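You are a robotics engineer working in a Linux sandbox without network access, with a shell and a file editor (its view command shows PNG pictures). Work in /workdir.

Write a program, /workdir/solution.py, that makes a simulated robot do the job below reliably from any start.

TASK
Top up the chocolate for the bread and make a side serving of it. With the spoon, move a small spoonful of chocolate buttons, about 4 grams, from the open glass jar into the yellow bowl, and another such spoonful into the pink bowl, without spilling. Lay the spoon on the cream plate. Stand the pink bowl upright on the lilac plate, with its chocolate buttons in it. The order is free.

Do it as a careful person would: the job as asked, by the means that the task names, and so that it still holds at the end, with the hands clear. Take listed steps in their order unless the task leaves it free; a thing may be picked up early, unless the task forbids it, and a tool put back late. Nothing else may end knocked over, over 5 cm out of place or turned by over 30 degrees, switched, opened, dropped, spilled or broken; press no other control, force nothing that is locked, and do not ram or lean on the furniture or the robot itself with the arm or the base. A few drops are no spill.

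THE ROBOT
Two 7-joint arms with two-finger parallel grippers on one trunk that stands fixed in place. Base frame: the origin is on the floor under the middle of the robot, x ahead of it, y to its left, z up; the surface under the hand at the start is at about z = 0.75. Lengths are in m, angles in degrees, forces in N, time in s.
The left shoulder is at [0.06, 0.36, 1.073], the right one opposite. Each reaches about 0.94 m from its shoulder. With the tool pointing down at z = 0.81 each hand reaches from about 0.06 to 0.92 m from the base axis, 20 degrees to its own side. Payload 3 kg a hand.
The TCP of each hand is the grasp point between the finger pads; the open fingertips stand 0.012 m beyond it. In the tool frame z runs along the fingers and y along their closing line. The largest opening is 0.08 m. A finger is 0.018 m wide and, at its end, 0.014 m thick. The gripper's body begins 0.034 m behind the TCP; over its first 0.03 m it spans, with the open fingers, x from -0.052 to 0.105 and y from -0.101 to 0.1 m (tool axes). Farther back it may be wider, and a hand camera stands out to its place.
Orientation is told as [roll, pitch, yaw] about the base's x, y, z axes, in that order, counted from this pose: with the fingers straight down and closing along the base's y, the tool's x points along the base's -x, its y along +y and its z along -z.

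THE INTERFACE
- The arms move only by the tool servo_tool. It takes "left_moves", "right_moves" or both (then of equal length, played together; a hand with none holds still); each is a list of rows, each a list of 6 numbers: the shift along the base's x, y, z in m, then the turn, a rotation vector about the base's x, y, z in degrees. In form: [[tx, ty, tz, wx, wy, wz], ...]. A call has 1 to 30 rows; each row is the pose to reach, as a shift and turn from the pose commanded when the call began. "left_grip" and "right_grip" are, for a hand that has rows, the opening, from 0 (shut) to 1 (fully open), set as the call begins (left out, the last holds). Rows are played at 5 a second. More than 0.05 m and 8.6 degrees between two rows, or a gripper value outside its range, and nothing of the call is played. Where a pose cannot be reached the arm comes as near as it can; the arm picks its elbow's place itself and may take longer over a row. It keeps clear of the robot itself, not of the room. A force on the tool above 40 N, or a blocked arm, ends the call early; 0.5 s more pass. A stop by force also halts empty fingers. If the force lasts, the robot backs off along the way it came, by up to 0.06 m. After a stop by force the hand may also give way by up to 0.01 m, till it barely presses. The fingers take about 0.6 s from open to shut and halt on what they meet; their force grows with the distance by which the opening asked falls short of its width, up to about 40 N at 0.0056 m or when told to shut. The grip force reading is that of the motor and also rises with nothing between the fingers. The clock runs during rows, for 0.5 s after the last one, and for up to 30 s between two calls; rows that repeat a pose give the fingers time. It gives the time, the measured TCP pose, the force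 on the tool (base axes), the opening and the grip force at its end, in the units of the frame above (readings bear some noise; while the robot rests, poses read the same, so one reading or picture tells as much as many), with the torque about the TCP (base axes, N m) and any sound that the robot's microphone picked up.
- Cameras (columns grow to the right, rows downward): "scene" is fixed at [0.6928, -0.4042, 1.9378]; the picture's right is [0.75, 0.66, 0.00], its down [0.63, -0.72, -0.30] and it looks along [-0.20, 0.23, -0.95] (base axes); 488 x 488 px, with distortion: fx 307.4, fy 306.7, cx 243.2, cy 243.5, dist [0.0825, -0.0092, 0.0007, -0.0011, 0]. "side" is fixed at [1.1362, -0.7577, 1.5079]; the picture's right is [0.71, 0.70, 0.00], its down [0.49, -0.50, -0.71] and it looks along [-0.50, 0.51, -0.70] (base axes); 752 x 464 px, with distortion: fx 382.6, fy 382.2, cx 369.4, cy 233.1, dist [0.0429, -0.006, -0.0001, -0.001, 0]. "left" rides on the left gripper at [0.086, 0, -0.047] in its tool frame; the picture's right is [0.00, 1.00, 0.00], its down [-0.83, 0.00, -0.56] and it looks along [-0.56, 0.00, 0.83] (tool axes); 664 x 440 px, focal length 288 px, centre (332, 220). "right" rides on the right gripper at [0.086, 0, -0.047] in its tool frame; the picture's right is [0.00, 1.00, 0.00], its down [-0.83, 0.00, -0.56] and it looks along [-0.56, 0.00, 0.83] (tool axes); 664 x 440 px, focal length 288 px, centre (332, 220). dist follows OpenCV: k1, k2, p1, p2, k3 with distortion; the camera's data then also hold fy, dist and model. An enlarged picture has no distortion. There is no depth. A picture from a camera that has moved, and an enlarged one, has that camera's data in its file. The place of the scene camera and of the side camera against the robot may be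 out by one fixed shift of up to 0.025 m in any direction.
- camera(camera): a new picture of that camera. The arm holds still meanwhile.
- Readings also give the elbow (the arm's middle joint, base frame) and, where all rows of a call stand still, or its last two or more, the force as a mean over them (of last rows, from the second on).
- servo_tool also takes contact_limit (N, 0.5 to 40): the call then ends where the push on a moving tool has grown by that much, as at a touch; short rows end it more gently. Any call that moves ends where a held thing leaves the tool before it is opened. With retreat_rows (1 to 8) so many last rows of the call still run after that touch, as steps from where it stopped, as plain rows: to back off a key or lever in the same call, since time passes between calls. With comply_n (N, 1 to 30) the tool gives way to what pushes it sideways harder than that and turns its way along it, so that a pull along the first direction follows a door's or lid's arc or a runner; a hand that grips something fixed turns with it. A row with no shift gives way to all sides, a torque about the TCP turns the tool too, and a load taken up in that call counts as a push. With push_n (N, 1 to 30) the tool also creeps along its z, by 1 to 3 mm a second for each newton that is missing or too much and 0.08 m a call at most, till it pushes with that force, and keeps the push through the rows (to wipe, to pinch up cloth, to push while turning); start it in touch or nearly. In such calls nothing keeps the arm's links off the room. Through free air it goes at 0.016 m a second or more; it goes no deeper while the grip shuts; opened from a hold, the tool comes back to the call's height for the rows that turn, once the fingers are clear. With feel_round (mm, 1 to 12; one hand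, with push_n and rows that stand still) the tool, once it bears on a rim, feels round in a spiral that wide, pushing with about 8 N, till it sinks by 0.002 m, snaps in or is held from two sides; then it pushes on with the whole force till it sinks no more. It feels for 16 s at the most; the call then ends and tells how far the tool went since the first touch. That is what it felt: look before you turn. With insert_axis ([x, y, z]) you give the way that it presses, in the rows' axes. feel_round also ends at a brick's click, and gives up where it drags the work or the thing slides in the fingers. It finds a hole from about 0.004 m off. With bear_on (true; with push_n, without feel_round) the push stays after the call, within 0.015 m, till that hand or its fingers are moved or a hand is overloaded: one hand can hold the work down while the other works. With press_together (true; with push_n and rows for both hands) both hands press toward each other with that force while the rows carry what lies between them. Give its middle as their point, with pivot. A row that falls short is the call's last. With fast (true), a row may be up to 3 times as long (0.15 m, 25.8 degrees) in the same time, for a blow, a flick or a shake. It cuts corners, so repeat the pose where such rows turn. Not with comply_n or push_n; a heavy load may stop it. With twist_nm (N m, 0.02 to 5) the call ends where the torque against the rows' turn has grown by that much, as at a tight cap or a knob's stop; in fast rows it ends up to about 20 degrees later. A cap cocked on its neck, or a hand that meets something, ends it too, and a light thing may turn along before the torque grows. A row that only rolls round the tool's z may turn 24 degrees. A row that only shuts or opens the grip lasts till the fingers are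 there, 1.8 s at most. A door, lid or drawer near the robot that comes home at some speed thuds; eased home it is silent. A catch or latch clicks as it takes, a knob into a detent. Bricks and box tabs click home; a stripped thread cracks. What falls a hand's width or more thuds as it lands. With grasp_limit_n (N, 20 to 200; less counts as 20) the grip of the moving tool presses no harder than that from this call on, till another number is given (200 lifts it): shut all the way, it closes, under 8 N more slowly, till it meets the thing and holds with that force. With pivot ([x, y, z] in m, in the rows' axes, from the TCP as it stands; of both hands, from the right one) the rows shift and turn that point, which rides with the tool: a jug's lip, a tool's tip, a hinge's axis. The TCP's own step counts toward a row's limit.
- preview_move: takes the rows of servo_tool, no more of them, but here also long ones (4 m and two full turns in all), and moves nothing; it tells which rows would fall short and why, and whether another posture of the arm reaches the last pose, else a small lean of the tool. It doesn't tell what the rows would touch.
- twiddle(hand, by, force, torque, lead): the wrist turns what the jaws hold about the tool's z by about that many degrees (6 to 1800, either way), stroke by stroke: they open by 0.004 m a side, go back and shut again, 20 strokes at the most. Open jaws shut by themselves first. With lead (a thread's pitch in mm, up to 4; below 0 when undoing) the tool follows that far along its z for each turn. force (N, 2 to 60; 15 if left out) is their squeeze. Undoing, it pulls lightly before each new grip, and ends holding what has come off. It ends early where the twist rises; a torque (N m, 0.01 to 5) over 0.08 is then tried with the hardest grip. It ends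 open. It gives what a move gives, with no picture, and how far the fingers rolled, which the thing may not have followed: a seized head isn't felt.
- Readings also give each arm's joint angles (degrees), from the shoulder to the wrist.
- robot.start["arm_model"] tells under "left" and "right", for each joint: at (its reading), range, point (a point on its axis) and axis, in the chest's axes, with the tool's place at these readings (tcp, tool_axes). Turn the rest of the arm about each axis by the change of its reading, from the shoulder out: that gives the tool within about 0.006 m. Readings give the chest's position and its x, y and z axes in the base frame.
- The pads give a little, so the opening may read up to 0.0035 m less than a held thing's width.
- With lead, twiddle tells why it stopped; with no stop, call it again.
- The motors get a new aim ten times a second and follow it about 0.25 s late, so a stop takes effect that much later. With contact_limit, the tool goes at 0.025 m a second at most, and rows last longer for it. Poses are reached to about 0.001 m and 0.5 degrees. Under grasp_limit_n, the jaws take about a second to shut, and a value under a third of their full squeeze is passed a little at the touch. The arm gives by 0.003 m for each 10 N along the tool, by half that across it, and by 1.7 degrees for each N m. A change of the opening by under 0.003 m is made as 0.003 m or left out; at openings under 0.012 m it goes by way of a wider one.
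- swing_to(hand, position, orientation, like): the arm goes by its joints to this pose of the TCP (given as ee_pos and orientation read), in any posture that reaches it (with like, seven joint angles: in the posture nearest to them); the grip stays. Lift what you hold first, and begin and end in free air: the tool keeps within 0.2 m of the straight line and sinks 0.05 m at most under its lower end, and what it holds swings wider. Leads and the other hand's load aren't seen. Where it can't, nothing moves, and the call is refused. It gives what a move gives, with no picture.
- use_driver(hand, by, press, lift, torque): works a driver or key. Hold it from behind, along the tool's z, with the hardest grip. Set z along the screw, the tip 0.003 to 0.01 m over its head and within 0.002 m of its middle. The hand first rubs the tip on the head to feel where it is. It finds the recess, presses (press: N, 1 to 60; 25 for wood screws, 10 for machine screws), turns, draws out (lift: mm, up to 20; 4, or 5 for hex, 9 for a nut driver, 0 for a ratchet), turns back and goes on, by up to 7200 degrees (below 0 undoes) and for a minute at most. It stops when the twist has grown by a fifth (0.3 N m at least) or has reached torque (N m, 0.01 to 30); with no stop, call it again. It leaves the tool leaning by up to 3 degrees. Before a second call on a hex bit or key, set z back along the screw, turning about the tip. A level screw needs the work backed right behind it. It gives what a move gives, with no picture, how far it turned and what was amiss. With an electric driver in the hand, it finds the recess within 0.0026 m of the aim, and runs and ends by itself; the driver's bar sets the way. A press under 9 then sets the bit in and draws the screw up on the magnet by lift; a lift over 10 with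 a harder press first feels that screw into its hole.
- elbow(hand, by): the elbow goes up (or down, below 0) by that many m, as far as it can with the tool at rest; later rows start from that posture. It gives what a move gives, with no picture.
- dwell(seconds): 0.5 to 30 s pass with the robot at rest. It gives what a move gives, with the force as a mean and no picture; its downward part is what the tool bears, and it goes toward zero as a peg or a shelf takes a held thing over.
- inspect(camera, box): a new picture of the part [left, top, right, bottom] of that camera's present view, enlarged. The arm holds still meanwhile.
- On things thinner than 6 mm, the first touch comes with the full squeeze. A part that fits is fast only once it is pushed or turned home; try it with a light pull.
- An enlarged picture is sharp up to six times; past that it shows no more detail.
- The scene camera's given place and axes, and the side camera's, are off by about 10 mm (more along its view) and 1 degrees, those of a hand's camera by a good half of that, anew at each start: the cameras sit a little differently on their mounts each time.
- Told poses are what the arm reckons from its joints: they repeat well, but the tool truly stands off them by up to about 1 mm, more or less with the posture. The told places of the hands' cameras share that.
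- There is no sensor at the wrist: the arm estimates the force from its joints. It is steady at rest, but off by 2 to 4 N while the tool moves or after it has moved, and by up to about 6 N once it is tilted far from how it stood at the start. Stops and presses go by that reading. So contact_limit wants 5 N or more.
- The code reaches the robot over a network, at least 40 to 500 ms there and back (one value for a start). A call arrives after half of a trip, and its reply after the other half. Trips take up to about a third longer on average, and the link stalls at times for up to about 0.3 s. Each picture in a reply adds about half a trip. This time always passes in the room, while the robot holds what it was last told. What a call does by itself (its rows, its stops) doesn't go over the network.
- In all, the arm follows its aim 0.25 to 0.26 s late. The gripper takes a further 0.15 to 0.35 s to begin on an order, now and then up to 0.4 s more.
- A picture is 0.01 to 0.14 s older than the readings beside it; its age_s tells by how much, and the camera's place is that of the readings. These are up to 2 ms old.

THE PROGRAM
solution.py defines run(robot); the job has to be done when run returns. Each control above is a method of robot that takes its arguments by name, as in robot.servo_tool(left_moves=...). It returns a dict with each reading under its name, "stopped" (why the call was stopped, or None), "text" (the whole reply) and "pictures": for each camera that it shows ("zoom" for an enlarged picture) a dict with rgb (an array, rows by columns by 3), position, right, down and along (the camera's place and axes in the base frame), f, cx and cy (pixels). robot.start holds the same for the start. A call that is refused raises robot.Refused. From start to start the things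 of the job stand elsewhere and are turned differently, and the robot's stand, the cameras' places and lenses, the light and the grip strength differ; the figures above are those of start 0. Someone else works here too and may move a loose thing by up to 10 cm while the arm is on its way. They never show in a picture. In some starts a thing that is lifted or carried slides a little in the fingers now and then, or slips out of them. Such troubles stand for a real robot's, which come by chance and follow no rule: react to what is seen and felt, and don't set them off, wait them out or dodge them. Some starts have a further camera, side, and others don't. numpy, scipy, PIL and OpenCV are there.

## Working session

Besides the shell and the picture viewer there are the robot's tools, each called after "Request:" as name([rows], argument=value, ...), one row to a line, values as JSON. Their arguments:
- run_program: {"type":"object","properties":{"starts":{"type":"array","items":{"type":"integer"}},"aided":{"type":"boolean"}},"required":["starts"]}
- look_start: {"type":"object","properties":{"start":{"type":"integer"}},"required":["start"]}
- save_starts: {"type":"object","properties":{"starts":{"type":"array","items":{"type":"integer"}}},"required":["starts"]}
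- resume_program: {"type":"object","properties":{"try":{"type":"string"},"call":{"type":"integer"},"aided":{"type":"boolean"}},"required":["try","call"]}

Start 0 reads:
clock: 0.0
left_ee_pos: [0.5729, 0.2167, 1.0641]
left_orientation: [0.0, 0.1, 0.0]
left_ft_force: [0.0, 0.0, 0.0]
left_ft_torque: [0.0, 0.0, 0.0]
left_finger_gap: 0.0801
left_grasp_force: 0.1
left_joint angles: [10.5, -2.1, 5.0, 122.1, 0.3, 60.0, 15.4]
left_elbow: [0.1278, 0.3401, 1.392]
right_ee_pos: [0.4667, -0.3202, 1.0123]
right_orientation: [0.0, 0.2, 0.1]
right_ft_force: [0.0, 0.0, 0.0]
right_ft_torque: [0.0, 0.0, 0.0]
right_finger_gap: 0.0801
right_grasp_force: 0.1
right_joint angles: [1.1, -19.7, 4.5, 148.8, 1.9, 51.0, 4.0]
right_elbow: [0.0308, -0.3539, 1.398]
chest position: [-0.0001, 0.0, 1.073]
chest axes: [[1.0, -0.0002, 0.0], [0.0002, 1.0, 0.0], [0.0, 0.0, 1.0]]
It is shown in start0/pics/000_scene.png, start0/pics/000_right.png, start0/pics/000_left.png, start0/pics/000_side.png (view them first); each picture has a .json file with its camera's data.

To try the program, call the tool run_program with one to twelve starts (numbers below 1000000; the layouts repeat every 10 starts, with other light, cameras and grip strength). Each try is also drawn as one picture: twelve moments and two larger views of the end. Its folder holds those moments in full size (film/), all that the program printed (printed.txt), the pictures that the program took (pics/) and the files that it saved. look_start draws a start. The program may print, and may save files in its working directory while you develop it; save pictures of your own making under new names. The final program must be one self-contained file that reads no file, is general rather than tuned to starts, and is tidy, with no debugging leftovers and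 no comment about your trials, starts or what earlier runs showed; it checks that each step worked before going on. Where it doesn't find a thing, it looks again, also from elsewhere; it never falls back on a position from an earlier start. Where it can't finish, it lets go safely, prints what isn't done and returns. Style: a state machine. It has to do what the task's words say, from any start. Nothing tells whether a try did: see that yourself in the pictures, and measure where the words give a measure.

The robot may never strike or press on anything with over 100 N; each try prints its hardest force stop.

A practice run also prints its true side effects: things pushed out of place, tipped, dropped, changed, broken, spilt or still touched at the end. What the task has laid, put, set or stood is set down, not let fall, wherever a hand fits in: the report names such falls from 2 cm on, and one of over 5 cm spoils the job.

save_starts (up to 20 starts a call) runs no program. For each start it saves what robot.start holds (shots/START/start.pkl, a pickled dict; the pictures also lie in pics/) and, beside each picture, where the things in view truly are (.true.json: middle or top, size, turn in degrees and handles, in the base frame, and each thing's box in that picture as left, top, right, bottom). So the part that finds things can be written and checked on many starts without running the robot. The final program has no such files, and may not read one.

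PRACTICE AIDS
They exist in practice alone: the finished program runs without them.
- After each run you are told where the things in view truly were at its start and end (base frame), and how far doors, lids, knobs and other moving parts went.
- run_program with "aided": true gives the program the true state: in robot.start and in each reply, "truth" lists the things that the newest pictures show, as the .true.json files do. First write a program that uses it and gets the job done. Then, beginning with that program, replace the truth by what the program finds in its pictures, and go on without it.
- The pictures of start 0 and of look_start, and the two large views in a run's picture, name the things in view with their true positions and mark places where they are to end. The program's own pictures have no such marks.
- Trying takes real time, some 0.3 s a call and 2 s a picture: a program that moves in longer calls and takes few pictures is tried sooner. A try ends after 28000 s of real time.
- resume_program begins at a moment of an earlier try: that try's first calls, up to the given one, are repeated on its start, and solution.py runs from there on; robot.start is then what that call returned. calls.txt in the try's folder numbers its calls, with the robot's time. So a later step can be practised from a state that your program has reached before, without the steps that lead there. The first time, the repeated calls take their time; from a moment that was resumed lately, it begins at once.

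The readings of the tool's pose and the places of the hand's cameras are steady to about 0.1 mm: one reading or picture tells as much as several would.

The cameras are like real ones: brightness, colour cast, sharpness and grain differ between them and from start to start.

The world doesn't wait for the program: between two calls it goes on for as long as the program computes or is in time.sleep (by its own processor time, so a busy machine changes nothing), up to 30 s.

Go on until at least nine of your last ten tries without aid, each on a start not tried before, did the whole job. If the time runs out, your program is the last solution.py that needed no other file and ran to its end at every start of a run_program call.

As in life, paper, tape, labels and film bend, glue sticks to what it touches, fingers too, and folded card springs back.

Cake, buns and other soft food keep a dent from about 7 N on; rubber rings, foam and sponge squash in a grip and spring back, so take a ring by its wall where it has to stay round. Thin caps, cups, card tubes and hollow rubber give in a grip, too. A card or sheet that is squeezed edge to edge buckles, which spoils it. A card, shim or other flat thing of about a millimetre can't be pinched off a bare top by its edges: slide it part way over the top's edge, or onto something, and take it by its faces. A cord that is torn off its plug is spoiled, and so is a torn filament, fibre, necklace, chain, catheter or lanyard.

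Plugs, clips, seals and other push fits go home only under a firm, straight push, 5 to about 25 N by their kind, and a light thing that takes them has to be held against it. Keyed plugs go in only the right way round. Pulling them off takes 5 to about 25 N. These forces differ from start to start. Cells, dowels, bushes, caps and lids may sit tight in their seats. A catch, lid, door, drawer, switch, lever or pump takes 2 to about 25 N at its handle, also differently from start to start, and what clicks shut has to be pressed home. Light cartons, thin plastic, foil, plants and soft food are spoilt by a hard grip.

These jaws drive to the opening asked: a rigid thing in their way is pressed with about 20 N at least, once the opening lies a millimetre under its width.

```bash
cd /workdir; ls -laR . | head -50; cat start0/pics/*.json; nproc; free -g; python3 -V
```

```text
.:
total 16
drwxr-xr-x  4 agent agent 4096 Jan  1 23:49 .
drwxr-xr-x 22 root  root  4096 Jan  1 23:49 ..
drwxr-xr-x  2 agent agent 4096 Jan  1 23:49 pics
drwxr-xr-x  3 agent agent 4096 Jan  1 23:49 start0

./pics:
total 8
drwxr-xr-x 2 agent agent 4096 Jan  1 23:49 .
drwxr-xr-x 4 agent agent 4096 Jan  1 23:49 ..

./start0:
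total 12
drwxr-xr-x 3 agent agent 4096 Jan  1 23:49 .
drwxr-xr-x 4 agent agent 4096 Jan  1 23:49 ..
drwxr-xr-x 2 agent agent 4096 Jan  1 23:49 pics

./start0/pics:
total 1684
drwxr-xr-x 2 agent agent   4096 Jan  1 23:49 .
drwxr-xr-x 3 agent agent   4096 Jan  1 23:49 ..
-rw-r--r-- 1 agent agent    191 Jan  1  1970 000_left.json
-rw-r--r-- 1 agent agent 343603 Jan  1  1970 000_left.png
-rw-r--r-- 1 agent agent    196 Jan  1  1970 000_right.json
-rw-r--r-- 1 agent agent 391034 Jan  1  1970 000_right.png
-rw-r--r-- 1 agent agent    276 Jan  1  1970 000_scene.json
-rw-r--r-- 1 agent agent 363126 Jan  1  1970 000_scene.png
-rw-r--r-- 1 agent agent    275 Jan  1  1970 000_side.json
-rw-r--r-- 1 agent agent 596489 Jan  1  1970 000_side.png
{"position": [0.487, 0.2165, 1.1105], "right": [0.0006, 1.0, 0.0004], "down": [0.828, -0.0007, 0.5607], "along": [0.5607, 0.0001, -0.828], "f": 288.0, "cx": 332.0, "cy": 220.0, "age_s": 0.04}{"position": [0.3812, -0.3208, 1.0598], "right": [-0.0013, 1.0, 0.0006], "down": [0.8291, 0.0008, 0.5591], "along": [0.5591, 0.0013, -0.8291], "f": 288.0, "cx": 332.0, "cy": 220.0, "age_s": 0.021}{"position": [0.6928, -0.4042, 1.9378], "right": [0.7509, 0.6604, 0.0], "down": [0.6296, -0.716, -0.3017], "along": [-0.1992, 0.2265, -0.9534], "f": 307.4, "cx": 243.2, "cy": 243.5, "fy": 306.7, "dist": [0.0825, -0.0092, 0.0007, -0.0011, 0], "model": "radial", "age_s": 0.028}{"position": [1.1362, -0.7577, 1.5079], "right": [0.7133, 0.7009, 0.0], "down": [0.4911, -0.4997, -0.7135], "along": [-0.5001, 0.5089, -0.7006], "f": 382.6, "cx": 369.4, "cy": 233.1, "fy": 382.2, "dist": [0.0429, -0.006, -0.0001, -0.001, 0], "model": "radial", "age_s": 0.03}2
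               total        used        free      shared  buff/cache   available
Mem:               3           0           3           0           0           3
Swap:              0           0           0
Python 3.13.15
```

View /workdir/start0/pics/000_scene.png

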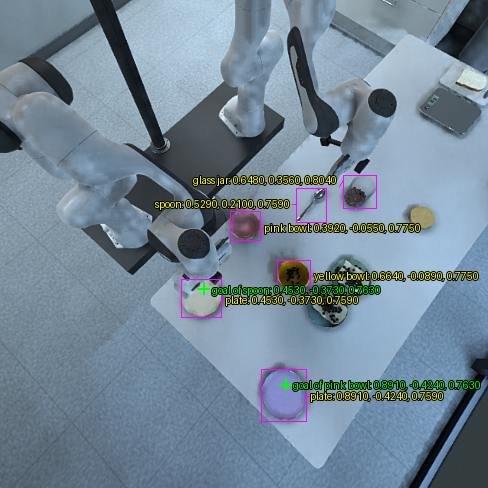

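View /workdir/start0/pics/000_right.png

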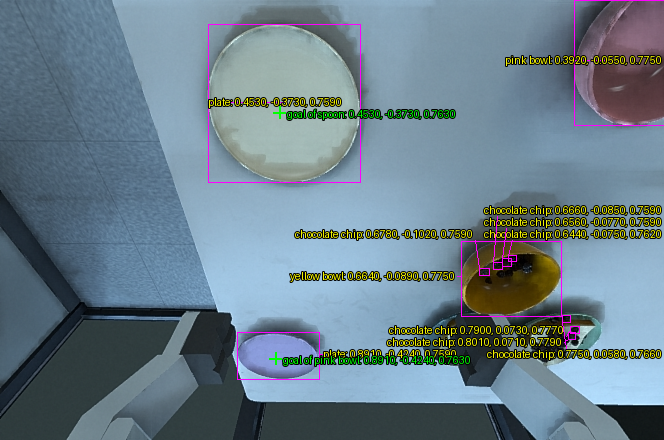

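View /workdir/start0/pics/000_left.png

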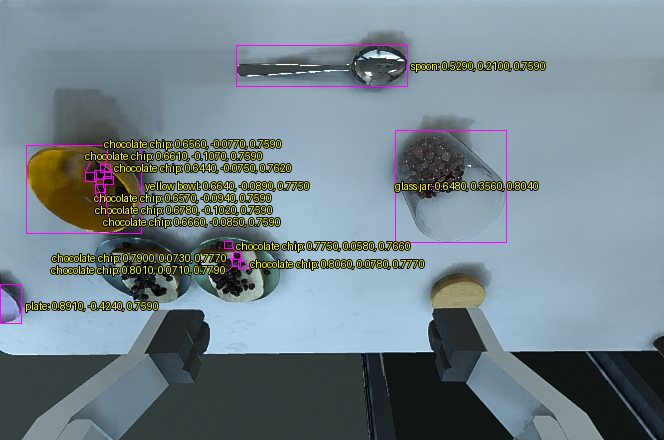

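View /workdir/start0/pics/000_side.png

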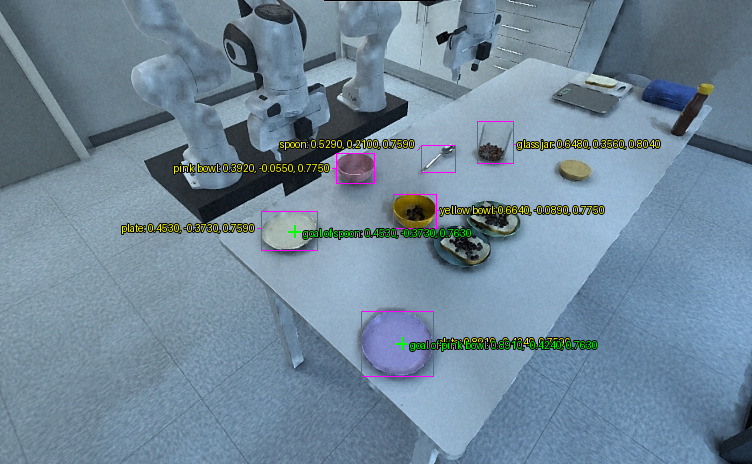

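Request:
save_starts(starts=[0,1,2,3,4,5,6,7,8,9,10,11,12,13,14,15,16,17,18,19])

```text
shots/0: start.pkl, pics/000_scene.true.json, pics/000_right.true.json, pics/000_left.true.json, pics/000_side.true.json
shots/1: start.pkl, pics/000_scene.true.json, pics/000_right.true.json, pics/000_left.true.json, pics/000_side.true.json
shots/2: start.pkl, pics/000_scene.true.json, pics/000_right.true.json, pics/000_left.true.json, pics/000_side.true.json
shots/3: start.pkl, pics/000_scene.true.json, pics/000_right.true.json, pics/000_left.true.json, pics/000_side.true.json
shots/4: start.pkl, pics/000_scene.true.json, pics/000_right.true.json, pics/000_left.true.json, pics/000_side.true.json
shots/5: start.pkl, pics/000_scene.true.json, pics/000_right.true.json, pics/000_left.true.json, pics/000_side.true.json
shots/6: start.pkl, pics/000_scene.true.json, pics/000_right.true.json, pics/000_left.true.json, pics/000_side.true.json
shots/7: start.pkl, pics/000_scene.true.json, pics/000_right.true.json, pics/000_left.true.json, pics/000_side.true.json
shots/8: start.pkl, pics/000_scene.true.json, pics/000_right.true.json, pics/000_left.true.json, pics/000_side.true.json
shots/9: start.pkl, pics/000_scene.true.json, pics/000_right.true.json, pics/000_left.true.json, pics/000_side.true.json
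shots/10: start.pkl, pics/000_scene.true.json, pics/000_right.true.json, pics/000_left.true.json, pics/000_side.true.json
shots/11: start.pkl, pics/000_scene.true.json, pics/000_right.true.json, pics/000_left.true.json, pics/000_side.true.json
shots/12: start.pkl, pics/000_scene.true.json, pics/000_right.true.json, pics/000_left.true.json, pics/000_side.true.json
shots/13: start.pkl, pics/000_scene.true.json, pics/000_right.true.json, pics/000_left.true.json, pics/000_side.true.json
shots/14: start.pkl, pics/000_scene.true.json, pics/000_right.true.json, pics/000_left.true.json, pics/000_side.true.json
shots/15: start.pkl, pics/000_scene.true.json, pics/000_right.true.json, pics/000_left.true.json, pics/000_side.true.json
shots/16: start.pkl, pics/000_scene.true.json, pics/000_right.true.json, pics/000_left.true.json, pics/000_side.true.json
shots/17: start.pkl, pics/000_scene.true.json, pics/000_right.true.json, pics/000_left.true.json, pics/000_side.true.json
shots/18: start.pkl, pics/000_scene.true.json, pics/000_right.true.json, pics/000_left.true.json, pics/000_side.true.json
shots/19: start.pkl, pics/000_scene.true.json, pics/000_right.true.json, pics/000_left.true.json, pics/000_side.true.json
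```

```bash
cd /workdir; ls shots/0 shots/0/pics; cat shots/0/pics/000_scene.true.json; echo; python3 -c "
import pickle
d=pickle.load(open('shots/0/start.pkl','rb'))
for k,v in d.items():
    if k=='pictures':
        for c,p in v.items(): print(c,{a:(b if a!='rgb' else b.shape) for a,b in p.items()})
    else: print(k,repr(v))
"
```

```text
shots/0:
pics
start.pkl

shots/0/pics:
000_left.json
000_left.png
000_left.true.json
000_right.json
000_right.png
000_right.true.json
000_scene.json
000_scene.png
000_scene.true.json
000_side.json
000_side.png
000_side.true.json
{"time_s": 0.0, "things": [{"name": "spoon", "centre": [0.529, 0.21, 0.759], "size": [0.189, 0.039, 0.018], "yaw": 92.0, "tilt": 0, "foot_top_z": [0.75, 0.768], "handles": [[0.53, 0.184, 0.758]], "box": [296, 188, 326, 222]}, {"name": "glass jar", "centre": [0.648, 0.356, 0.804], "size": [0.095, 0.095, 0.109], "yaw": 43.0, "tilt": 0, "foot_top_z": [0.75, 0.859], "box": [343, 175, 376, 208]}, {"name": "yellow bowl", "centre": [0.664, -0.089, 0.775], "size": [0.121, 0.119, 0.05], "yaw": 168.0, "tilt": 0, "foot_top_z": [0.75, 0.799], "box": [277, 260, 310, 291]}, {"name": "pink bowl", "centre": [0.392, -0.055, 0.775], "size": [0.121, 0.119, 0.05], "yaw": 50.0, "tilt": 0, "foot_top_z": [0.75, 0.799], "box": [230, 211, 260, 240]}, {"name": "plate", "centre": [0.453, -0.373, 0.759], "size": [0.15, 0.15, 0.019], "yaw": 118.0, "tilt": 0, "foot_top_z": [0.75, 0.769], "box": [181, 279, 221, 317]}, {"name": "plate", "centre": [0.891, -0.424, 0.759], "size": [0.15, 0.15, 0.019], "yaw": -126.0, "tilt": 0, "foot_top_z": [0.75, 0.769], "box": [261, 369, 306, 421]}, {"name": "chocolate chip", "centre": [0.661, -0.107, 0.759], "size": [0.012, 0.012, 0.008], "yaw": 109.0, "tilt": 0, "foot_top_z": [0.755, 0.763]}, {"name": "chocolate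 chip", "centre": [0.79, 0.073, 0.777], "size": [0.012, 0.012, 0.007], "yaw": -166.0, "tilt": 0, "foot_top_z": [0.773, 0.78]}, {"name": "chocolate chip", "centre": [0.657, -0.094, 0.759], "size": [0.012, 0.012, 0.007], "yaw": 165.0, "tilt": 0, "foot_top_z": [0.755, 0.763]}, {"name": "chocolate chip", "centre": [0.644, -0.075, 0.762], "size": [0.012, 0.012, 0.008], "yaw": 54.0, "tilt": 57, "foot_top_z": [0.753, 0.771]}, {"name": "chocolate chip", "centre": [0.801, 0.071, 0.779], "size": [0.012, 0.011, 0.008], "yaw": -147.0, "tilt": 72, "foot_top_z": [0.771, 0.787]}, {"name": "chocolate chip", "centre": [0.775, 0.058, 0.766], "size": [0.012, 0.011, 0.008], "yaw": 155.0, "tilt": 14, "foot_top_z": [0.76, 0.772]}, {"name": "chocolate chip", "centre": [0.806, 0.078, 0.777], "size": [0.012, 0.012, 0.008], "yaw": 117.0, "tilt": 122, "foot_top_z": [0.77, 0.785]}, {"name": "chocolate chip", "centre": [0.678, -0.102, 0.759], "size": [0.012, 0.012, 0.007], "yaw": 168.0, "tilt": 0, "foot_top_z": [0.755, 0.763]}, {"name": "chocolate chip", "centre": [0.656, -0.077, 0.759], "size": [0.012, 0.011, 0.007], "yaw": -134.0, "tilt": 123, "foot_top_z": [0.751, 0.768]}, {"name": "chocolate chip", "centre": [0.666, -0.085, 0.759], "size": [0.012, 0.012, 0.008], "yaw": 80.0, "tilt": 0, "foot_top_z": [0.755, 0.763]}]}
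stopped None
text 'clock: 0.0\nleft_ee_pos: [0.5729, 0.2167, 1.0641]\nleft_orientation: [0.0, 0.1, 0.0]\nleft_ft_force: [0.0, 0.0, 0.0]\nleft_ft_torque: [0.0, 0.0, 0.0]\nleft_finger_gap: 0.0801\nleft_grasp_force: 0.1\nleft_joint angles: [10.5, -2.1, 5.0, 122.1, 0.3, 60.0, 15.4]\nleft_elbow: [0.1278, 0.3401, 1.392]\nright_ee_pos: [0.4667, -0.3202, 1.0123]\nright_orientation: [0.0, 0.2, 0.1]\nright_ft_force: [0.0, 0.0, 0.0]\nright_ft_torque: [0.0, 0.0, 0.0]\nright_finger_gap: 0.0801\nright_grasp_force: 0.1\nright_joint angles: [1.1, -19.7, 4.5, 148.8, 1.9, 51.0, 4.0]\nright_elbow: [0.0308, -0.3539, 1.398]\nchest position: [-0.0001, 0.0, 1.073]\nchest axes: [[1.0, -0.0002, 0.0], [0.0002, 1.0, 0.0], [0.0, 0.0, 1.0]]'
clock 0.0
left_ee_pos [0.5729, 0.2167, 1.0641]
left_orientation [0.0, 0.1, 0.0]
left_ft_force [0.0, 0.0, 0.0]
left_ft_torque [0.0, 0.0, 0.0]
left_finger_gap 0.0801
left_grasp_force 0.1
left_joint angles [10.5, -2.1, 5.0, 122.1, 0.3, 60.0, 15.4]
left_elbow [0.1278, 0.3401, 1.392]
right_ee_pos [0.4667, -0.3202, 1.0123]
right_orientation [0.0, 0.2, 0.1]
right_ft_force [0.0, 0.0, 0.0]
right_ft_torque [0.0, 0.0, 0.0]
right_finger_gap 0.0801
right_grasp_force 0.1
right_joint angles [1.1, -19.7, 4.5, 148.8, 1.9, 51.0, 4.0]
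right_elbow [0.0308, -0.3539, 1.398]
chest position [-0.0001, 0.0, 1.073]
chest axes [[1.0, -0.0002, 0.0], [0.0002, 1.0, 0.0], [0.0, 0.0, 1.0]]
scene {'position': array([ 0.6928, -0.4042,  1.9378]), 'right': array([0.7509, 0.6604, 0.    ]), 'down': array([ 0.6296, -0.716 , -0.3017]), 'along': array([-0.1992,  0.2265, -0.9534]), 'f': 307.4, 'cx': 243.2, 'cy': 243.5, 'fy': 306.7, 'dist': array([ 0.0825, -0.0092,  0.0007, -0.0011,  0.    ]), 'model': 'radial', 'age_s': 0.028, 'rgb': (488, 488, 3)}
right {'position': array([ 0.3812, -0.3208,  1.0598]), 'right': array([-1.3e-03,  1.0e+00,  6.0e-04]), 'down': array([8.291e-01, 8.000e-04, 5.591e-01]), 'along': array([ 0.5591,  0.0013, -0.8291]), 'f': 288.0, 'cx': 332.0, 'cy': 220.0, 'age_s': 0.021, 'rgb': (440, 664, 3)}
left {'position': array([0.487 , 0.2165, 1.1105]), 'right': array([6.e-04, 1.e+00, 4.e-04]), 'down': array([ 8.280e-01, -7.000e-04,  5.607e-01]), 'along': array([ 5.607e-01,  1.000e-04, -8.280e-01]), 'f': 288.0, 'cx': 332.0, 'cy': 220.0, 'age_s': 0.04, 'rgb': (440, 664, 3)}
side {'position': array([ 1.1362, -0.7577,  1.5079]), 'right': array([0.7133, 0.7009, 0.    ]), 'down': array([ 0.4911, -0.4997, -0.7135]), 'along': array([-0.5001,  0.5089, -0.7006]), 'f': 382.6, 'cx': 369.4, 'cy': 233.1, 'fy': 382.2, 'dist': array([ 0.0429, -0.006 , -0.0001, -0.001 ,  0.    ]), 'model': 'radial', 'age_s': 0.03, 'rgb': (464, 752, 3)}
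arm_model {'left': {'at': [10.52, -2.08, 5.03, 122.09, 0.25, 60.05, 15.45], 'range': [[-164.0, 164.0], [-99.0, 99.0], [-164.0, 164.0], [6.0, 174.0], [-164.0, 164.0], [-33.0, 179.0], [-209.0, 119.0]], 'point': [[0.06, 0.36, 0.0], [0.06, 0.36, 0.0], [0.0487, 0.3621, 0.3158], [0.1282, 0.34, 0.3188], [0.4883, 0.2402, 0.1981], [0.4883, 0.2402, 0.1981], [0.573, 0.2168, 0.091]], 'axis': [[0.0, 0.0, -1.0], [0.1825, 0.9832, 0.0], [0.0357, -0.0066, -0.9993], [0.268, 0.9634, 0.0032], [-0.8346, 0.2305, 0.5003], [0.2659, 0.964, -0.0006], [0.0013, 0.0003, 1.0]], 'slides': [False, False, False, False, False, False, False], 'tcp': [0.5729, 0.2167, -0.009], 'tool_axes': [[-1.0, -0.0004, 0.0013], [-0.0004, 1.0, -0.0003], [-0.0013, -0.0003, -1.0]]}, 'right': {'at': [1.11, -19.66, 4.46, 148.83, 1.94, 50.98, 3.97], 'range': [[-164.0, 164.0], [-99.0, 99.0], [-164.0, 164.0], [6.0, 174.0], [-164.0, 164.0], [-33.0, 179.0], [-209.0, 119.0]], 'point': [[0.06, -0.36, 0.0], [0.06, -0.36, 0.0], [-0.0463, -0.3621, 0.2976], [0.031, -0.3541, 0.3253], [0.3796, -0.3264, 0.1464], [0.3796, -0.3264, 0.1464], [0.467, -0.3202, 0.0391]], 'axis': [[0.0, 0.0, 1.0], [-0.0194, 0.9998, 0.0], [-0.3364, -0.0065, 0.9417], [-0.0925, 0.9954, -0.0261], [0.7729, 0.0552, -0.6321], [-0.0712, 0.9975, 0.0001], [-0.0032, -0.0002, -1.0]], 'slides': [False, False, False, False, False, False, False], 'tcp': [0.4667, -0.3202, -0.0609], 'tool_axes': [[-1.0, -0.002, 0.0032], [-0.002, 1.0, -0.0002], [-0.0032, -0.0002, -1.0]]}}
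```

```bash
cd /workdir; cat shots/0/pics/000_left.true.json | head -c 5000; pip list 2>/dev/null
```

```text
{"time_s": 0.0, "things": [{"name": "spoon", "centre": [0.529, 0.21, 0.759], "size": [0.189, 0.039, 0.018], "yaw": 92.0, "tilt": 0, "foot_top_z": [0.75, 0.768], "handles": [[0.53, 0.184, 0.758]], "box": [236, 45, 407, 86]}, {"name": "glass jar", "centre": [0.648, 0.356, 0.804], "size": [0.095, 0.095, 0.109], "yaw": 43.0, "tilt": 0, "foot_top_z": [0.75, 0.859], "box": [395, 130, 506, 242]}, {"name": "yellow bowl", "centre": [0.664, -0.089, 0.775], "size": [0.121, 0.119, 0.05], "yaw": 168.0, "tilt": 0, "foot_top_z": [0.75, 0.799], "box": [26, 145, 141, 233]}, {"name": "pink bowl", "centre": [0.392, -0.055, 0.775], "size": [0.121, 0.119, 0.05], "yaw": 50.0, "tilt": 0, "foot_top_z": [0.75, 0.799]}, {"name": "plate", "centre": [0.453, -0.373, 0.759], "size": [0.15, 0.15, 0.019], "yaw": 118.0, "tilt": 0, "foot_top_z": [0.75, 0.769]}, {"name": "plate", "centre": [0.891, -0.424, 0.759], "size": [0.15, 0.15, 0.019], "yaw": -126.0, "tilt": 0, "foot_top_z": [0.75, 0.769], "box": [0, 284, 21, 323]}, {"name": "chocolate chip", "centre": [0.661, -0.107, 0.759], "size": [0.012, 0.012, 0.008], "yaw": 109.0, "tilt": 0, "foot_top_z": [0.755, 0.763], "box": [85, 172, 96, 181]}, {"name": "chocolate chip", "centre": [0.79, 0.073, 0.777], "size": [0.012, 0.012, 0.007], "yaw": -166.0, "tilt": 0, "foot_top_z": [0.773, 0.78], "box": [233, 252, 241, 259]}, {"name": "chocolate chip", "centre": [0.657, -0.094, 0.759], "size": [0.012, 0.012, 0.007], "yaw": 165.0, "tilt": 0, "foot_top_z": [0.755, 0.763], "box": [94, 170, 104, 179]}, {"name": "chocolate chip", "centre": [0.644, -0.075, 0.762], "size": [0.012, 0.012, 0.008], "yaw": 54.0, "tilt": 57, "foot_top_z": [0.753, 0.771], "box": [100,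 164, 110, 172]}, {"name": "chocolate chip", "centre": [0.801, 0.071, 0.779], "size": [0.012, 0.011, 0.008], "yaw": -147.0, "tilt": 72, "foot_top_z": [0.771, 0.787], "box": [232, 259, 240, 266]}, {"name": "chocolate chip", "centre": [0.775, 0.058, 0.766], "size": [0.012, 0.011, 0.008], "yaw": 155.0, "tilt": 14, "foot_top_z": [0.76, 0.772], "box": [224, 241, 232, 248]}, {"name": "chocolate chip", "centre": [0.806, 0.078, 0.777], "size": [0.012, 0.012, 0.008], "yaw": 117.0, "tilt": 122, "foot_top_z": [0.77, 0.785], "box": [238, 261, 246, 268]}, {"name": "chocolate chip", "centre": [0.678, -0.102, 0.759], "size": [0.012, 0.012, 0.007], "yaw": 168.0, "tilt": 0, "foot_top_z": [0.755, 0.763], "box": [95, 184, 105, 192]}, {"name": "chocolate chip", "centre": [0.656, -0.077, 0.759], "size": [0.012, 0.011, 0.007], "yaw": -134.0, "tilt": 123, "foot_top_z": [0.751, 0.768], "box": [104, 171, 111, 178]}, {"name": "chocolate chip", "centre": [0.666, -0.085, 0.759], "size": [0.012, 0.012, 0.008], "yaw": 80.0, "tilt": 0, "foot_top_z": [0.755, 0.763], "box": [103, 176, 113, 184]}]}
```

```bash
cd /workdir; cat > show.py <<'E'
import pickle,json,numpy as np,cv2
for s in range(20):
    d=pickle.load(open(f'shots/{s}/start.pkl','rb'))
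    t=json.load(open(f'shots/{s}/pics/000_scene.true.json'))['things']
    print(s,list(d['pictures']),d['left_ee_pos'],d['right_ee_pos'],d['chest position'],d['pictures']['scene']['position'],d['pictures']['scene']['rgb'].shape, d['pictures']['scene']['f'],d['pictures']['left']['rgb'].shape,d['pictures']['left']['f'])
    for o in t:
        if 'chip' not in o['name']: print('    ',o['name'],o['centre'],o['size'],o['yaw'],o['foot_top_z'],o.get('handles',''))
E
python3 show.py; python3 -c "
import numpy,scipy,cv2,PIL;print(numpy.__version__,scipy.__version__,cv2.__version__)
import importlib
for m in ['mujoco','matplotlib','torch','sklearn','skimage','numba','pybullet']:
    try: importlib.import_module(m);print(m,'yes')
    except Exception as e: print(m,'no')
"; which gcc g++ cc clang
```

```text
0 ['scene', 'right', 'left', 'side'] [0.5729, 0.2167, 1.0641] [0.4667, -0.3202, 1.0123] [-0.0001, 0.0, 1.073] [ 0.6928 -0.4042  1.9378] (488, 488, 3) 307.4 (440, 664, 3) 288.0
     spoon [0.529, 0.21, 0.759] [0.189, 0.039, 0.018] 92.0 [0.75, 0.768] [[0.53, 0.184, 0.758]]
     glass jar [0.648, 0.356, 0.804] [0.095, 0.095, 0.109] 43.0 [0.75, 0.859] 
     yellow bowl [0.664, -0.089, 0.775] [0.121, 0.119, 0.05] 168.0 [0.75, 0.799] 
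     pink bowl [0.392, -0.055, 0.775] [0.121, 0.119, 0.05] 50.0 [0.75, 0.799] 
     plate [0.453, -0.373, 0.759] [0.15, 0.15, 0.019] 118.0 [0.75, 0.769] 
     plate [0.891, -0.424, 0.759] [0.15, 0.15, 0.019] -126.0 [0.75, 0.769] 
1 ['scene', 'right', 'left', 'side'] [0.6253, 0.236, 1.0584] [0.5426, -0.2409, 1.0927] [-0.0001, 0.0001, 1.0729] [0.2466 0.1611 1.8582] (488, 488, 3) 339.9 (440, 664, 3) 288.0
     spoon [0.406, 0.185, 0.759] [0.189, 0.039, 0.018] -21.0 [0.75, 0.768] [[0.381, 0.194, 0.758]]
     glass jar [0.64, 0.45, 0.804] [0.095, 0.095, 0.109] 99.0 [0.75, 0.859] 
     yellow bowl [0.606, 0.037, 0.775] [0.121, 0.119, 0.05] -90.0 [0.75, 0.799] 
     pink bowl [0.353, 0.005, 0.775] [0.121, 0.119, 0.05] 24.0 [0.75, 0.799] 
     plate [0.435, -0.343, 0.759] [0.15, 0.15, 0.019] -14.0 [0.75, 0.769] 
     plate [0.851, -0.228, 0.759] [0.15, 0.15, 0.019] 88.0 [0.75, 0.769] 
2 ['scene', 'right', 'left', 'side'] [0.6572, 0.1292, 1.0502] [0.555, -0.4149, 1.0397] [0.0001, 0.0001, 1.0729] [0.2159 0.0019 1.8111] (488, 488, 3) 390.5 (440, 664, 3) 288.0
     spoon [0.381, 0.19, 0.759] [0.189, 0.039, 0.018] -61.0 [0.75, 0.768] [[0.368, 0.213, 0.758]]
     glass jar [0.535, 0.208, 0.804] [0.095, 0.095, 0.109] 140.0 [0.75, 0.859] 
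     yellow bowl [0.556, -0.064, 0.775] [0.121, 0.119, 0.05] -90.0 [0.75, 0.799] 
     pink bowl [0.395, -0.054, 0.775] [0.121, 0.119, 0.05] -11.0 [0.75, 0.799] 
     plate [0.453, -0.443, 0.759] [0.15, 0.15, 0.019] -93.0 [0.75, 0.769] 
     plate [0.752, -0.362, 0.759] [0.15, 0.15, 0.019] -119.0 [0.75, 0.769] 
3 ['scene', 'right', 'left', 'side'] [0.506, 0.1206, 1.0751] [0.5495, -0.3534, 0.999] [0.0001, -0.0, 1.073] [ 0.5706 -0.4687  2.2435] (488, 488, 3) 472.8 (440, 664, 3) 288.0
     spoon [0.465, 0.255, 0.759] [0.189, 0.039, 0.018] -113.0 [0.75, 0.768] [[0.475, 0.279, 0.758]]
     glass jar [0.59, 0.331, 0.804] [0.095, 0.095, 0.109] 104.0 [0.75, 0.859] 
     yellow bowl [0.467, 0.053, 0.775] [0.121, 0.119, 0.05] -36.0 [0.75, 0.799] 
     pink bowl [0.345, -0.225, 0.775] [0.121, 0.119, 0.05] 123.0 [0.75, 0.799] 
     plate [0.555, -0.167, 0.759] [0.15, 0.15, 0.019] 16.0 [0.75, 0.769] 
     plate [0.739, -0.453, 0.759] [0.15, 0.15, 0.019] -98.0 [0.75, 0.769] 
4 ['scene', 'right', 'left', 'side'] [0.5519, 0.1831, 1.0889] [0.5039, -0.2541, 1.0214] [0.0001, 0.0001, 1.073] [ 0.8187 -0.4466  2.1747] (488, 488, 3) 494.6 (440, 664, 3) 288.0
     spoon [0.422, 0.238, 0.759] [0.189, 0.039, 0.018] 89.0 [0.75, 0.768] [[0.422, 0.212, 0.758]]
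     glass jar [0.667, 0.27, 0.804] [0.095, 0.095, 0.109] 103.0 [0.75, 0.859] 
     yellow bowl [0.636, -0.08, 0.775] [0.121, 0.119, 0.05] -84.0 [0.75, 0.799] 
     pink bowl [0.38, -0.028, 0.775] [0.121, 0.119, 0.05] 36.0 [0.75, 0.799] 
     plate [0.504, -0.297, 0.759] [0.15, 0.15, 0.019] -120.0 [0.75, 0.769] 
     plate [0.783, -0.358, 0.759] [0.15, 0.15, 0.019] 128.0 [0.75, 0.769] 
5 ['scene', 'right', 'left', 'side'] [0.6029, 0.2308, 1.0809] [0.5961, -0.351, 1.0957] [0.0001, -0.0, 1.0731] [0.8325 0.0079 1.8873] (488, 488, 3) 431.0 (440, 664, 3) 288.0
     spoon [0.342, 0.181, 0.759] [0.189, 0.039, 0.018] -79.0 [0.75, 0.768] [[0.337, 0.207, 0.758]]
     glass jar [0.703, 0.314, 0.804] [0.095, 0.095, 0.109] 52.0 [0.75, 0.859] 
     yellow bowl [0.61, 0.012, 0.775] [0.121, 0.119, 0.05] 59.0 [0.75, 0.799] 
     pink bowl [0.388, -0.092, 0.775] [0.121, 0.119, 0.05] -95.0 [0.75, 0.799] 
     plate [0.458, -0.313, 0.759] [0.15, 0.15, 0.019] 154.0 [0.75, 0.769] 
     plate [0.767, -0.453, 0.759] [0.15, 0.15, 0.019] 3.0 [0.75, 0.769] 
6 ['scene', 'right', 'left', 'side'] [0.5517, 0.261, 1.0204] [0.6175, -0.2062, 1.0465] [-0.0, -0.0, 1.0729] [ 0.7851 -0.0115  1.8875] (488, 488, 3) 416.6 (440, 664, 3) 288.0
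     spoon [0.433, 0.225, 0.759] [0.189, 0.039, 0.018] -28.0 [0.75, 0.768] [[0.41, 0.237, 0.758]]
     glass jar [0.557, 0.454, 0.804] [0.095, 0.095, 0.109] 107.0 [0.75, 0.859] 
     yellow bowl [0.617, 0.018, 0.775] [0.121, 0.119, 0.05] 89.0 [0.75, 0.799] 
     pink bowl [0.442, 0.033, 0.775] [0.121, 0.119, 0.05] 55.0 [0.75, 0.799] 
     plate [0.471, -0.264, 0.759] [0.15, 0.15, 0.019] 39.0 [0.75, 0.769] 
     plate [0.75, -0.299, 0.759] [0.15, 0.15, 0.019] 18.0 [0.75, 0.769] 
7 ['scene', 'right', 'left', 'side'] [0.5885, 0.2038, 1.049] [0.5908, -0.2603, 1.0378] [0.0002, -0.0, 1.0728] [ 0.4299 -0.1319  1.8913] (488, 488, 3) 306.2 (440, 664, 3) 288.0
     spoon [0.416, 0.23, 0.759] [0.189, 0.039, 0.018] 18.0 [0.75, 0.768] [[0.391, 0.222, 0.758]]
     glass jar [0.678, 0.238, 0.804] [0.095, 0.095, 0.109] 34.0 [0.75, 0.859] 
     yellow bowl [0.632, -0.018, 0.775] [0.121, 0.119, 0.05] -44.0 [0.75, 0.799] 
     pink bowl [0.388, -0.086, 0.775] [0.121, 0.119, 0.05] 39.0 [0.75, 0.799] 
     plate [0.452, -0.317, 0.759] [0.15, 0.15, 0.019] 123.0 [0.75, 0.769] 
     plate [0.935, -0.288, 0.759] [0.15, 0.15, 0.019] -3.0 [0.75, 0.769] 
8 ['scene', 'right', 'left', 'side'] [0.6197, 0.1884, 1.0927] [0.5866, -0.3568, 1.0146] [0.0, 0.0001, 1.073] [ 0.132  -0.032   1.8987] (488, 488, 3) 484.5 (440, 664, 3) 288.0
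     spoon [0.373, 0.258, 0.759] [0.189, 0.039, 0.018] 49.0 [0.75, 0.768] [[0.356, 0.238, 0.758]]
     glass jar [0.582, 0.299, 0.804] [0.095, 0.095, 0.109] -87.0 [0.75, 0.859] 
     yellow bowl [0.556, -0.013, 0.775] [0.121, 0.119, 0.05] -90.0 [0.75, 0.799] 
     pink bowl [0.293, -0.049, 0.775] [0.121, 0.119, 0.05] -49.0 [0.75, 0.799] 
     plate [0.4, -0.367, 0.759] [0.15, 0.15, 0.019] 43.0 [0.75, 0.769] 
     plate [0.81, -0.365, 0.759] [0.15, 0.15, 0.019] -64.0 [0.75, 0.769] 
9 ['scene', 'right', 'left', 'side'] [0.6234, 0.2748, 1.0833] [0.5312, -0.2137, 1.0547] [-0.0, 0.0, 1.073] [ 0.3174 -0.2103  1.9461] (488, 488, 3) 439.1 (440, 664, 3) 288.0
     spoon [0.317, 0.321, 0.759] [0.189, 0.039, 0.018] 104.0 [0.75, 0.768] [[0.324, 0.295, 0.758]]
     glass jar [0.592, 0.412, 0.804] [0.095, 0.095, 0.109] 34.0 [0.75, 0.859] 
     yellow bowl [0.454, -0.023, 0.775] [0.121, 0.119, 0.05] 88.0 [0.75, 0.799] 
     pink bowl [0.409, 0.129, 0.775] [0.121, 0.119, 0.05] 179.0 [0.75, 0.799] 
     plate [0.34, -0.28, 0.759] [0.15, 0.15, 0.019] 37.0 [0.75, 0.769] 
     plate [0.634, -0.408, 0.759] [0.15, 0.15, 0.019] -52.0 [0.75, 0.769] 
10 ['scene', 'right', 'left', 'side'] [0.4837, 0.1997, 1.0371] [0.5011, -0.2935, 0.9939] [-0.0001, -0.0002, 1.073] [ 0.8747 -0.1606  1.9543] (488, 488, 3) 348.0 (440, 664, 3) 288.0
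     spoon [0.529, 0.21, 0.759] [0.189, 0.039, 0.018] 92.0 [0.75, 0.768] [[0.53, 0.184, 0.758]]
     glass jar [0.648, 0.356, 0.804] [0.095, 0.095, 0.109] 43.0 [0.75, 0.859] 
     yellow bowl [0.664, -0.089, 0.775] [0.121, 0.119, 0.05] 168.0 [0.75, 0.799] 
     pink bowl [0.392, -0.055, 0.775] [0.121, 0.119, 0.05] 51.0 [0.75, 0.799] 
     plate [0.453, -0.373, 0.759] [0.15, 0.15, 0.019] 118.0 [0.75, 0.769] 
     plate [0.891, -0.424, 0.759] [0.15, 0.15, 0.019] -126.0 [0.75, 0.769] 
11 ['scene', 'right', 'left', 'side'] [0.6258, 0.3075, 1.0584] [0.5726, -0.1987, 1.0826] [-0.0001, 0.0001, 1.073] [0.4195 0.2463 1.8768] (488, 488, 3) 437.4 (440, 664, 3) 288.0
     spoon [0.406, 0.185, 0.759] [0.189, 0.039, 0.018] -21.0 [0.75, 0.768] [[0.381, 0.194, 0.758]]
     glass jar [0.64, 0.45, 0.804] [0.095, 0.095, 0.109] 99.0 [0.75, 0.859] 
     yellow bowl [0.606, 0.036, 0.775] [0.121, 0.119, 0.05] -90.0 [0.75, 0.799] 
     pink bowl [0.353, 0.005, 0.775] [0.121, 0.119, 0.05] 24.0 [0.75, 0.799] 
     plate [0.435, -0.343, 0.759] [0.15, 0.15, 0.019] -14.0 [0.75, 0.769] 
     plate [0.851, -0.228, 0.759] [0.15, 0.15, 0.019] 88.0 [0.75, 0.769] 
12 ['scene', 'right', 'left', 'side'] [0.5323, 0.1114, 1.0569] [0.5089, -0.386, 1.0607] [-0.0, -0.0001, 1.0731] [ 0.376  -0.4237  1.8041] (488, 488, 3) 418.7 (440, 664, 3) 288.0
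     spoon [0.381, 0.19, 0.759] [0.189, 0.039, 0.018] -61.0 [0.75, 0.768] [[0.368, 0.213, 0.758]]
     glass jar [0.535, 0.208, 0.804] [0.095, 0.095, 0.109] 140.0 [0.75, 0.859] 
     yellow bowl [0.556, -0.063, 0.775] [0.121, 0.119, 0.05] -90.0 [0.75, 0.799] 
     pink bowl [0.395, -0.054, 0.775] [0.121, 0.119, 0.05] -11.0 [0.75, 0.799] 
     plate [0.453, -0.443, 0.759] [0.15, 0.15, 0.019] -93.0 [0.75, 0.769] 
     plate [0.752, -0.362, 0.759] [0.15, 0.15, 0.019] -119.0 [0.75, 0.769] 
13 ['scene', 'right', 'left', 'side'] [0.5941, 0.199, 1.0802] [0.5557, -0.3788, 1.003] [0.0, 0.0001, 1.073] [ 0.834  -0.2333  1.8719] (488, 488, 3) 409.8 (440, 664, 3) 288.0
     spoon [0.465, 0.255, 0.759] [0.189, 0.039, 0.018] -113.0 [0.75, 0.768] [[0.475, 0.279, 0.758]]
     glass jar [0.59, 0.331, 0.804] [0.095, 0.095, 0.109] 104.0 [0.75, 0.859] 
     yellow bowl [0.467, 0.053, 0.775] [0.121, 0.119, 0.05] -36.0 [0.75, 0.799] 
     pink bowl [0.345, -0.225, 0.775] [0.121, 0.119, 0.05] 123.0 [0.75, 0.799] 
     plate [0.555, -0.167, 0.759] [0.15, 0.15, 0.019] 16.0 [0.75, 0.769] 
     plate [0.739, -0.453, 0.759] [0.15, 0.15, 0.019] -98.0 [0.75, 0.769] 
14 ['scene', 'right', 'left', 'side'] [0.5392, 0.2443, 0.9944] [0.4792, -0.247, 0.9975] [0.0002, 0.0, 1.0731] [ 0.8263 -0.2739  1.8424] (488, 488, 3) 355.2 (440, 664, 3) 288.0
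     spoon [0.422, 0.238, 0.759] [0.189, 0.039, 0.018] 89.0 [0.75, 0.768] [[0.422, 0.212, 0.758]]
     glass jar [0.667, 0.27, 0.804] [0.095, 0.095, 0.109] 103.0 [0.75, 0.859] 
     yellow bowl [0.636, -0.08, 0.775] [0.121, 0.119, 0.05] -84.0 [0.75, 0.799] 
     pink bowl [0.38, -0.028, 0.775] [0.121, 0.119, 0.05] 36.0 [0.75, 0.799] 
     plate [0.504, -0.297, 0.759] [0.15, 0.15, 0.019] -120.0 [0.75, 0.769] 
     plate [0.783, -0.358, 0.759] [0.15, 0.15, 0.019] 128.0 [0.75, 0.769] 
15 ['scene', 'right', 'left', 'side'] [0.5455, 0.1634, 1.0857] [0.5746, -0.2807, 1.0763] [-0.0, 0.0, 1.073] [0.4769 0.313  2.2502] (488, 488, 3) 610.9 (440, 664, 3) 288.0
     spoon [0.342, 0.181, 0.759] [0.189, 0.039, 0.018] -79.0 [0.75, 0.768] [[0.337, 0.207, 0.758]]
     glass jar [0.703, 0.314, 0.804] [0.095, 0.095, 0.109] 52.0 [0.75, 0.859] 
     yellow bowl [0.61, 0.012, 0.775] [0.121, 0.119, 0.05] 59.0 [0.75, 0.799] 
     pink bowl [0.388, -0.092, 0.775] [0.121, 0.119, 0.05] -95.0 [0.75, 0.799] 
     plate [0.458, -0.313, 0.759] [0.15, 0.15, 0.019] 154.0 [0.75, 0.769] 
     plate [0.767, -0.453, 0.759] [0.15, 0.15, 0.019] 3.0 [0.75, 0.769] 
16 ['scene', 'right', 'left', 'side'] [0.5851, 0.2366, 1.0148] [0.5739, -0.1924, 0.9919] [0.0001, -0.0002, 1.073] [0.3781 0.2583 1.8966] (488, 488, 3) 413.1 (440, 664, 3) 288.0
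     spoon [0.433, 0.225, 0.759] [0.189, 0.039, 0.018] -28.0 [0.75, 0.768] [[0.41, 0.237, 0.758]]
     glass jar [0.557, 0.454, 0.804] [0.095, 0.095, 0.109] 107.0 [0.75, 0.859] 
     yellow bowl [0.617, 0.018, 0.775] [0.121, 0.119, 0.05] 89.0 [0.75, 0.799] 
     pink bowl [0.442, 0.033, 0.775] [0.121, 0.119, 0.05] 55.0 [0.75, 0.799] 
     plate [0.471, -0.264, 0.759] [0.15, 0.15, 0.019] 39.0 [0.75, 0.769] 
     plate [0.75, -0.299, 0.759] [0.15, 0.15, 0.019] 18.0 [0.75, 0.769] 
17 ['scene', 'right', 'left', 'side'] [0.5515, 0.1855, 1.0806] [0.5359, -0.3235, 1.0696] [0.0002, -0.0, 1.073] [0.7409 0.4294 2.1505] (488, 488, 3) 522.0 (440, 664, 3) 288.0
     spoon [0.416, 0.23, 0.759] [0.189, 0.039, 0.018] 18.0 [0.75, 0.768] [[0.391, 0.222, 0.758]]
     glass jar [0.678, 0.238, 0.804] [0.095, 0.095, 0.109] 34.0 [0.75, 0.859] 
     yellow bowl [0.632, -0.018, 0.775] [0.121, 0.119, 0.05] -44.0 [0.75, 0.799] 
     pink bowl [0.388, -0.086, 0.775] [0.121, 0.119, 0.05] 39.0 [0.75, 0.799] 
     plate [0.452, -0.317, 0.759] [0.15, 0.15, 0.019] 123.0 [0.75, 0.769] 
     plate [0.935, -0.288, 0.759] [0.15, 0.15, 0.019] -3.0 [0.75, 0.769] 
18 ['scene', 'right', 'left', 'side'] [0.5468, 0.1507, 0.9934] [0.4812, -0.281, 1.069] [-0.0, 0.0, 1.073] [0.5054 0.1165 1.9429] (488, 488, 3) 376.6 (440, 664, 3) 288.0
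     spoon [0.373, 0.258, 0.759] [0.189, 0.039, 0.018] 49.0 [0.75, 0.768] [[0.356, 0.238, 0.758]]
     glass jar [0.582, 0.299, 0.804] [0.095, 0.095, 0.109] -87.0 [0.75, 0.859] 
     yellow bowl [0.556, -0.014, 0.775] [0.121, 0.119, 0.05] -90.0 [0.75, 0.799] 
     pink bowl [0.293, -0.049, 0.775] [0.121, 0.119, 0.05] -49.0 [0.75, 0.799] 
     plate [0.4, -0.367, 0.759] [0.15, 0.15, 0.019] 43.0 [0.75, 0.769] 
     plate [0.81, -0.365, 0.759] [0.15, 0.15, 0.019] -64.0 [0.75, 0.769] 
19 ['scene', 'right', 'left', 'side'] [0.6305, 0.2763, 1.0215] [0.5273, -0.2201, 1.07] [-0.0001, 0.0001, 1.0731] [ 0.3536 -0.1127  1.962 ] (488, 488, 3) 405.3 (440, 664, 3) 288.0
     spoon [0.317, 0.321, 0.759] [0.189, 0.039, 0.018] 104.0 [0.75, 0.768] [[0.324, 0.295, 0.758]]
     glass jar [0.592, 0.412, 0.804] [0.095, 0.095, 0.109] 34.0 [0.75, 0.859] 
     yellow bowl [0.454, -0.023, 0.775] [0.121, 0.119, 0.05] 88.0 [0.75, 0.799] 
     pink bowl [0.409, 0.129, 0.775] [0.121, 0.119, 0.05] 179.0 [0.75, 0.799] 
     plate [0.34, -0.28, 0.759] [0.15, 0.15, 0.019] 37.0 [0.75, 0.769] 
     plate [0.634, -0.408, 0.759] [0.15, 0.15, 0.019] -52.0 [0.75, 0.769] 
2.3.5 1.16.1 4.12.0
mujoco yes
matplotlib no
torch no
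sklearn no
skimage no
numba no
pybullet nowhich: no gcc in (/usr/local/sbin:/usr/local/bin:/usr/sbin:/usr/bin:/sbin:/bin)
which: no g++ in (/usr/local/sbin:/usr/local/bin:/usr/sbin:/usr/bin:/sbin:/bin)
which: no cc in (/usr/local/sbin:/usr/local/bin:/usr/sbin:/usr/bin:/sbin:/bin)
which: no clang in (/usr/local/sbin:/usr/local/bin:/usr/sbin:/usr/bin:/sbin:/bin)
```

```bash
cd /workdir; mkdir -p v; python3 -c "
import pickle,numpy as np,cv2
for k in range(2):
  ims=[]
  for s in range(k*10,k*10+10):
    d=pickle.load(open(f'shots/{s}/start.pkl','rb'))
    im=cv2.resize(d['pictures']['scene']['rgb'][:,:,::-1],(488,488))
    cv2.putText(im,str(s),(5,25),0,1,(0,255,255),2)
    ims.append(im)
  ims+= [ims[0]*0]*2
  cv2.imwrite(f'v/sc{k}.png',np.vstack([np.hstack(ims[i*4:i*4+4]) for i in range(3)]))
"
```

```text
(no output)
```

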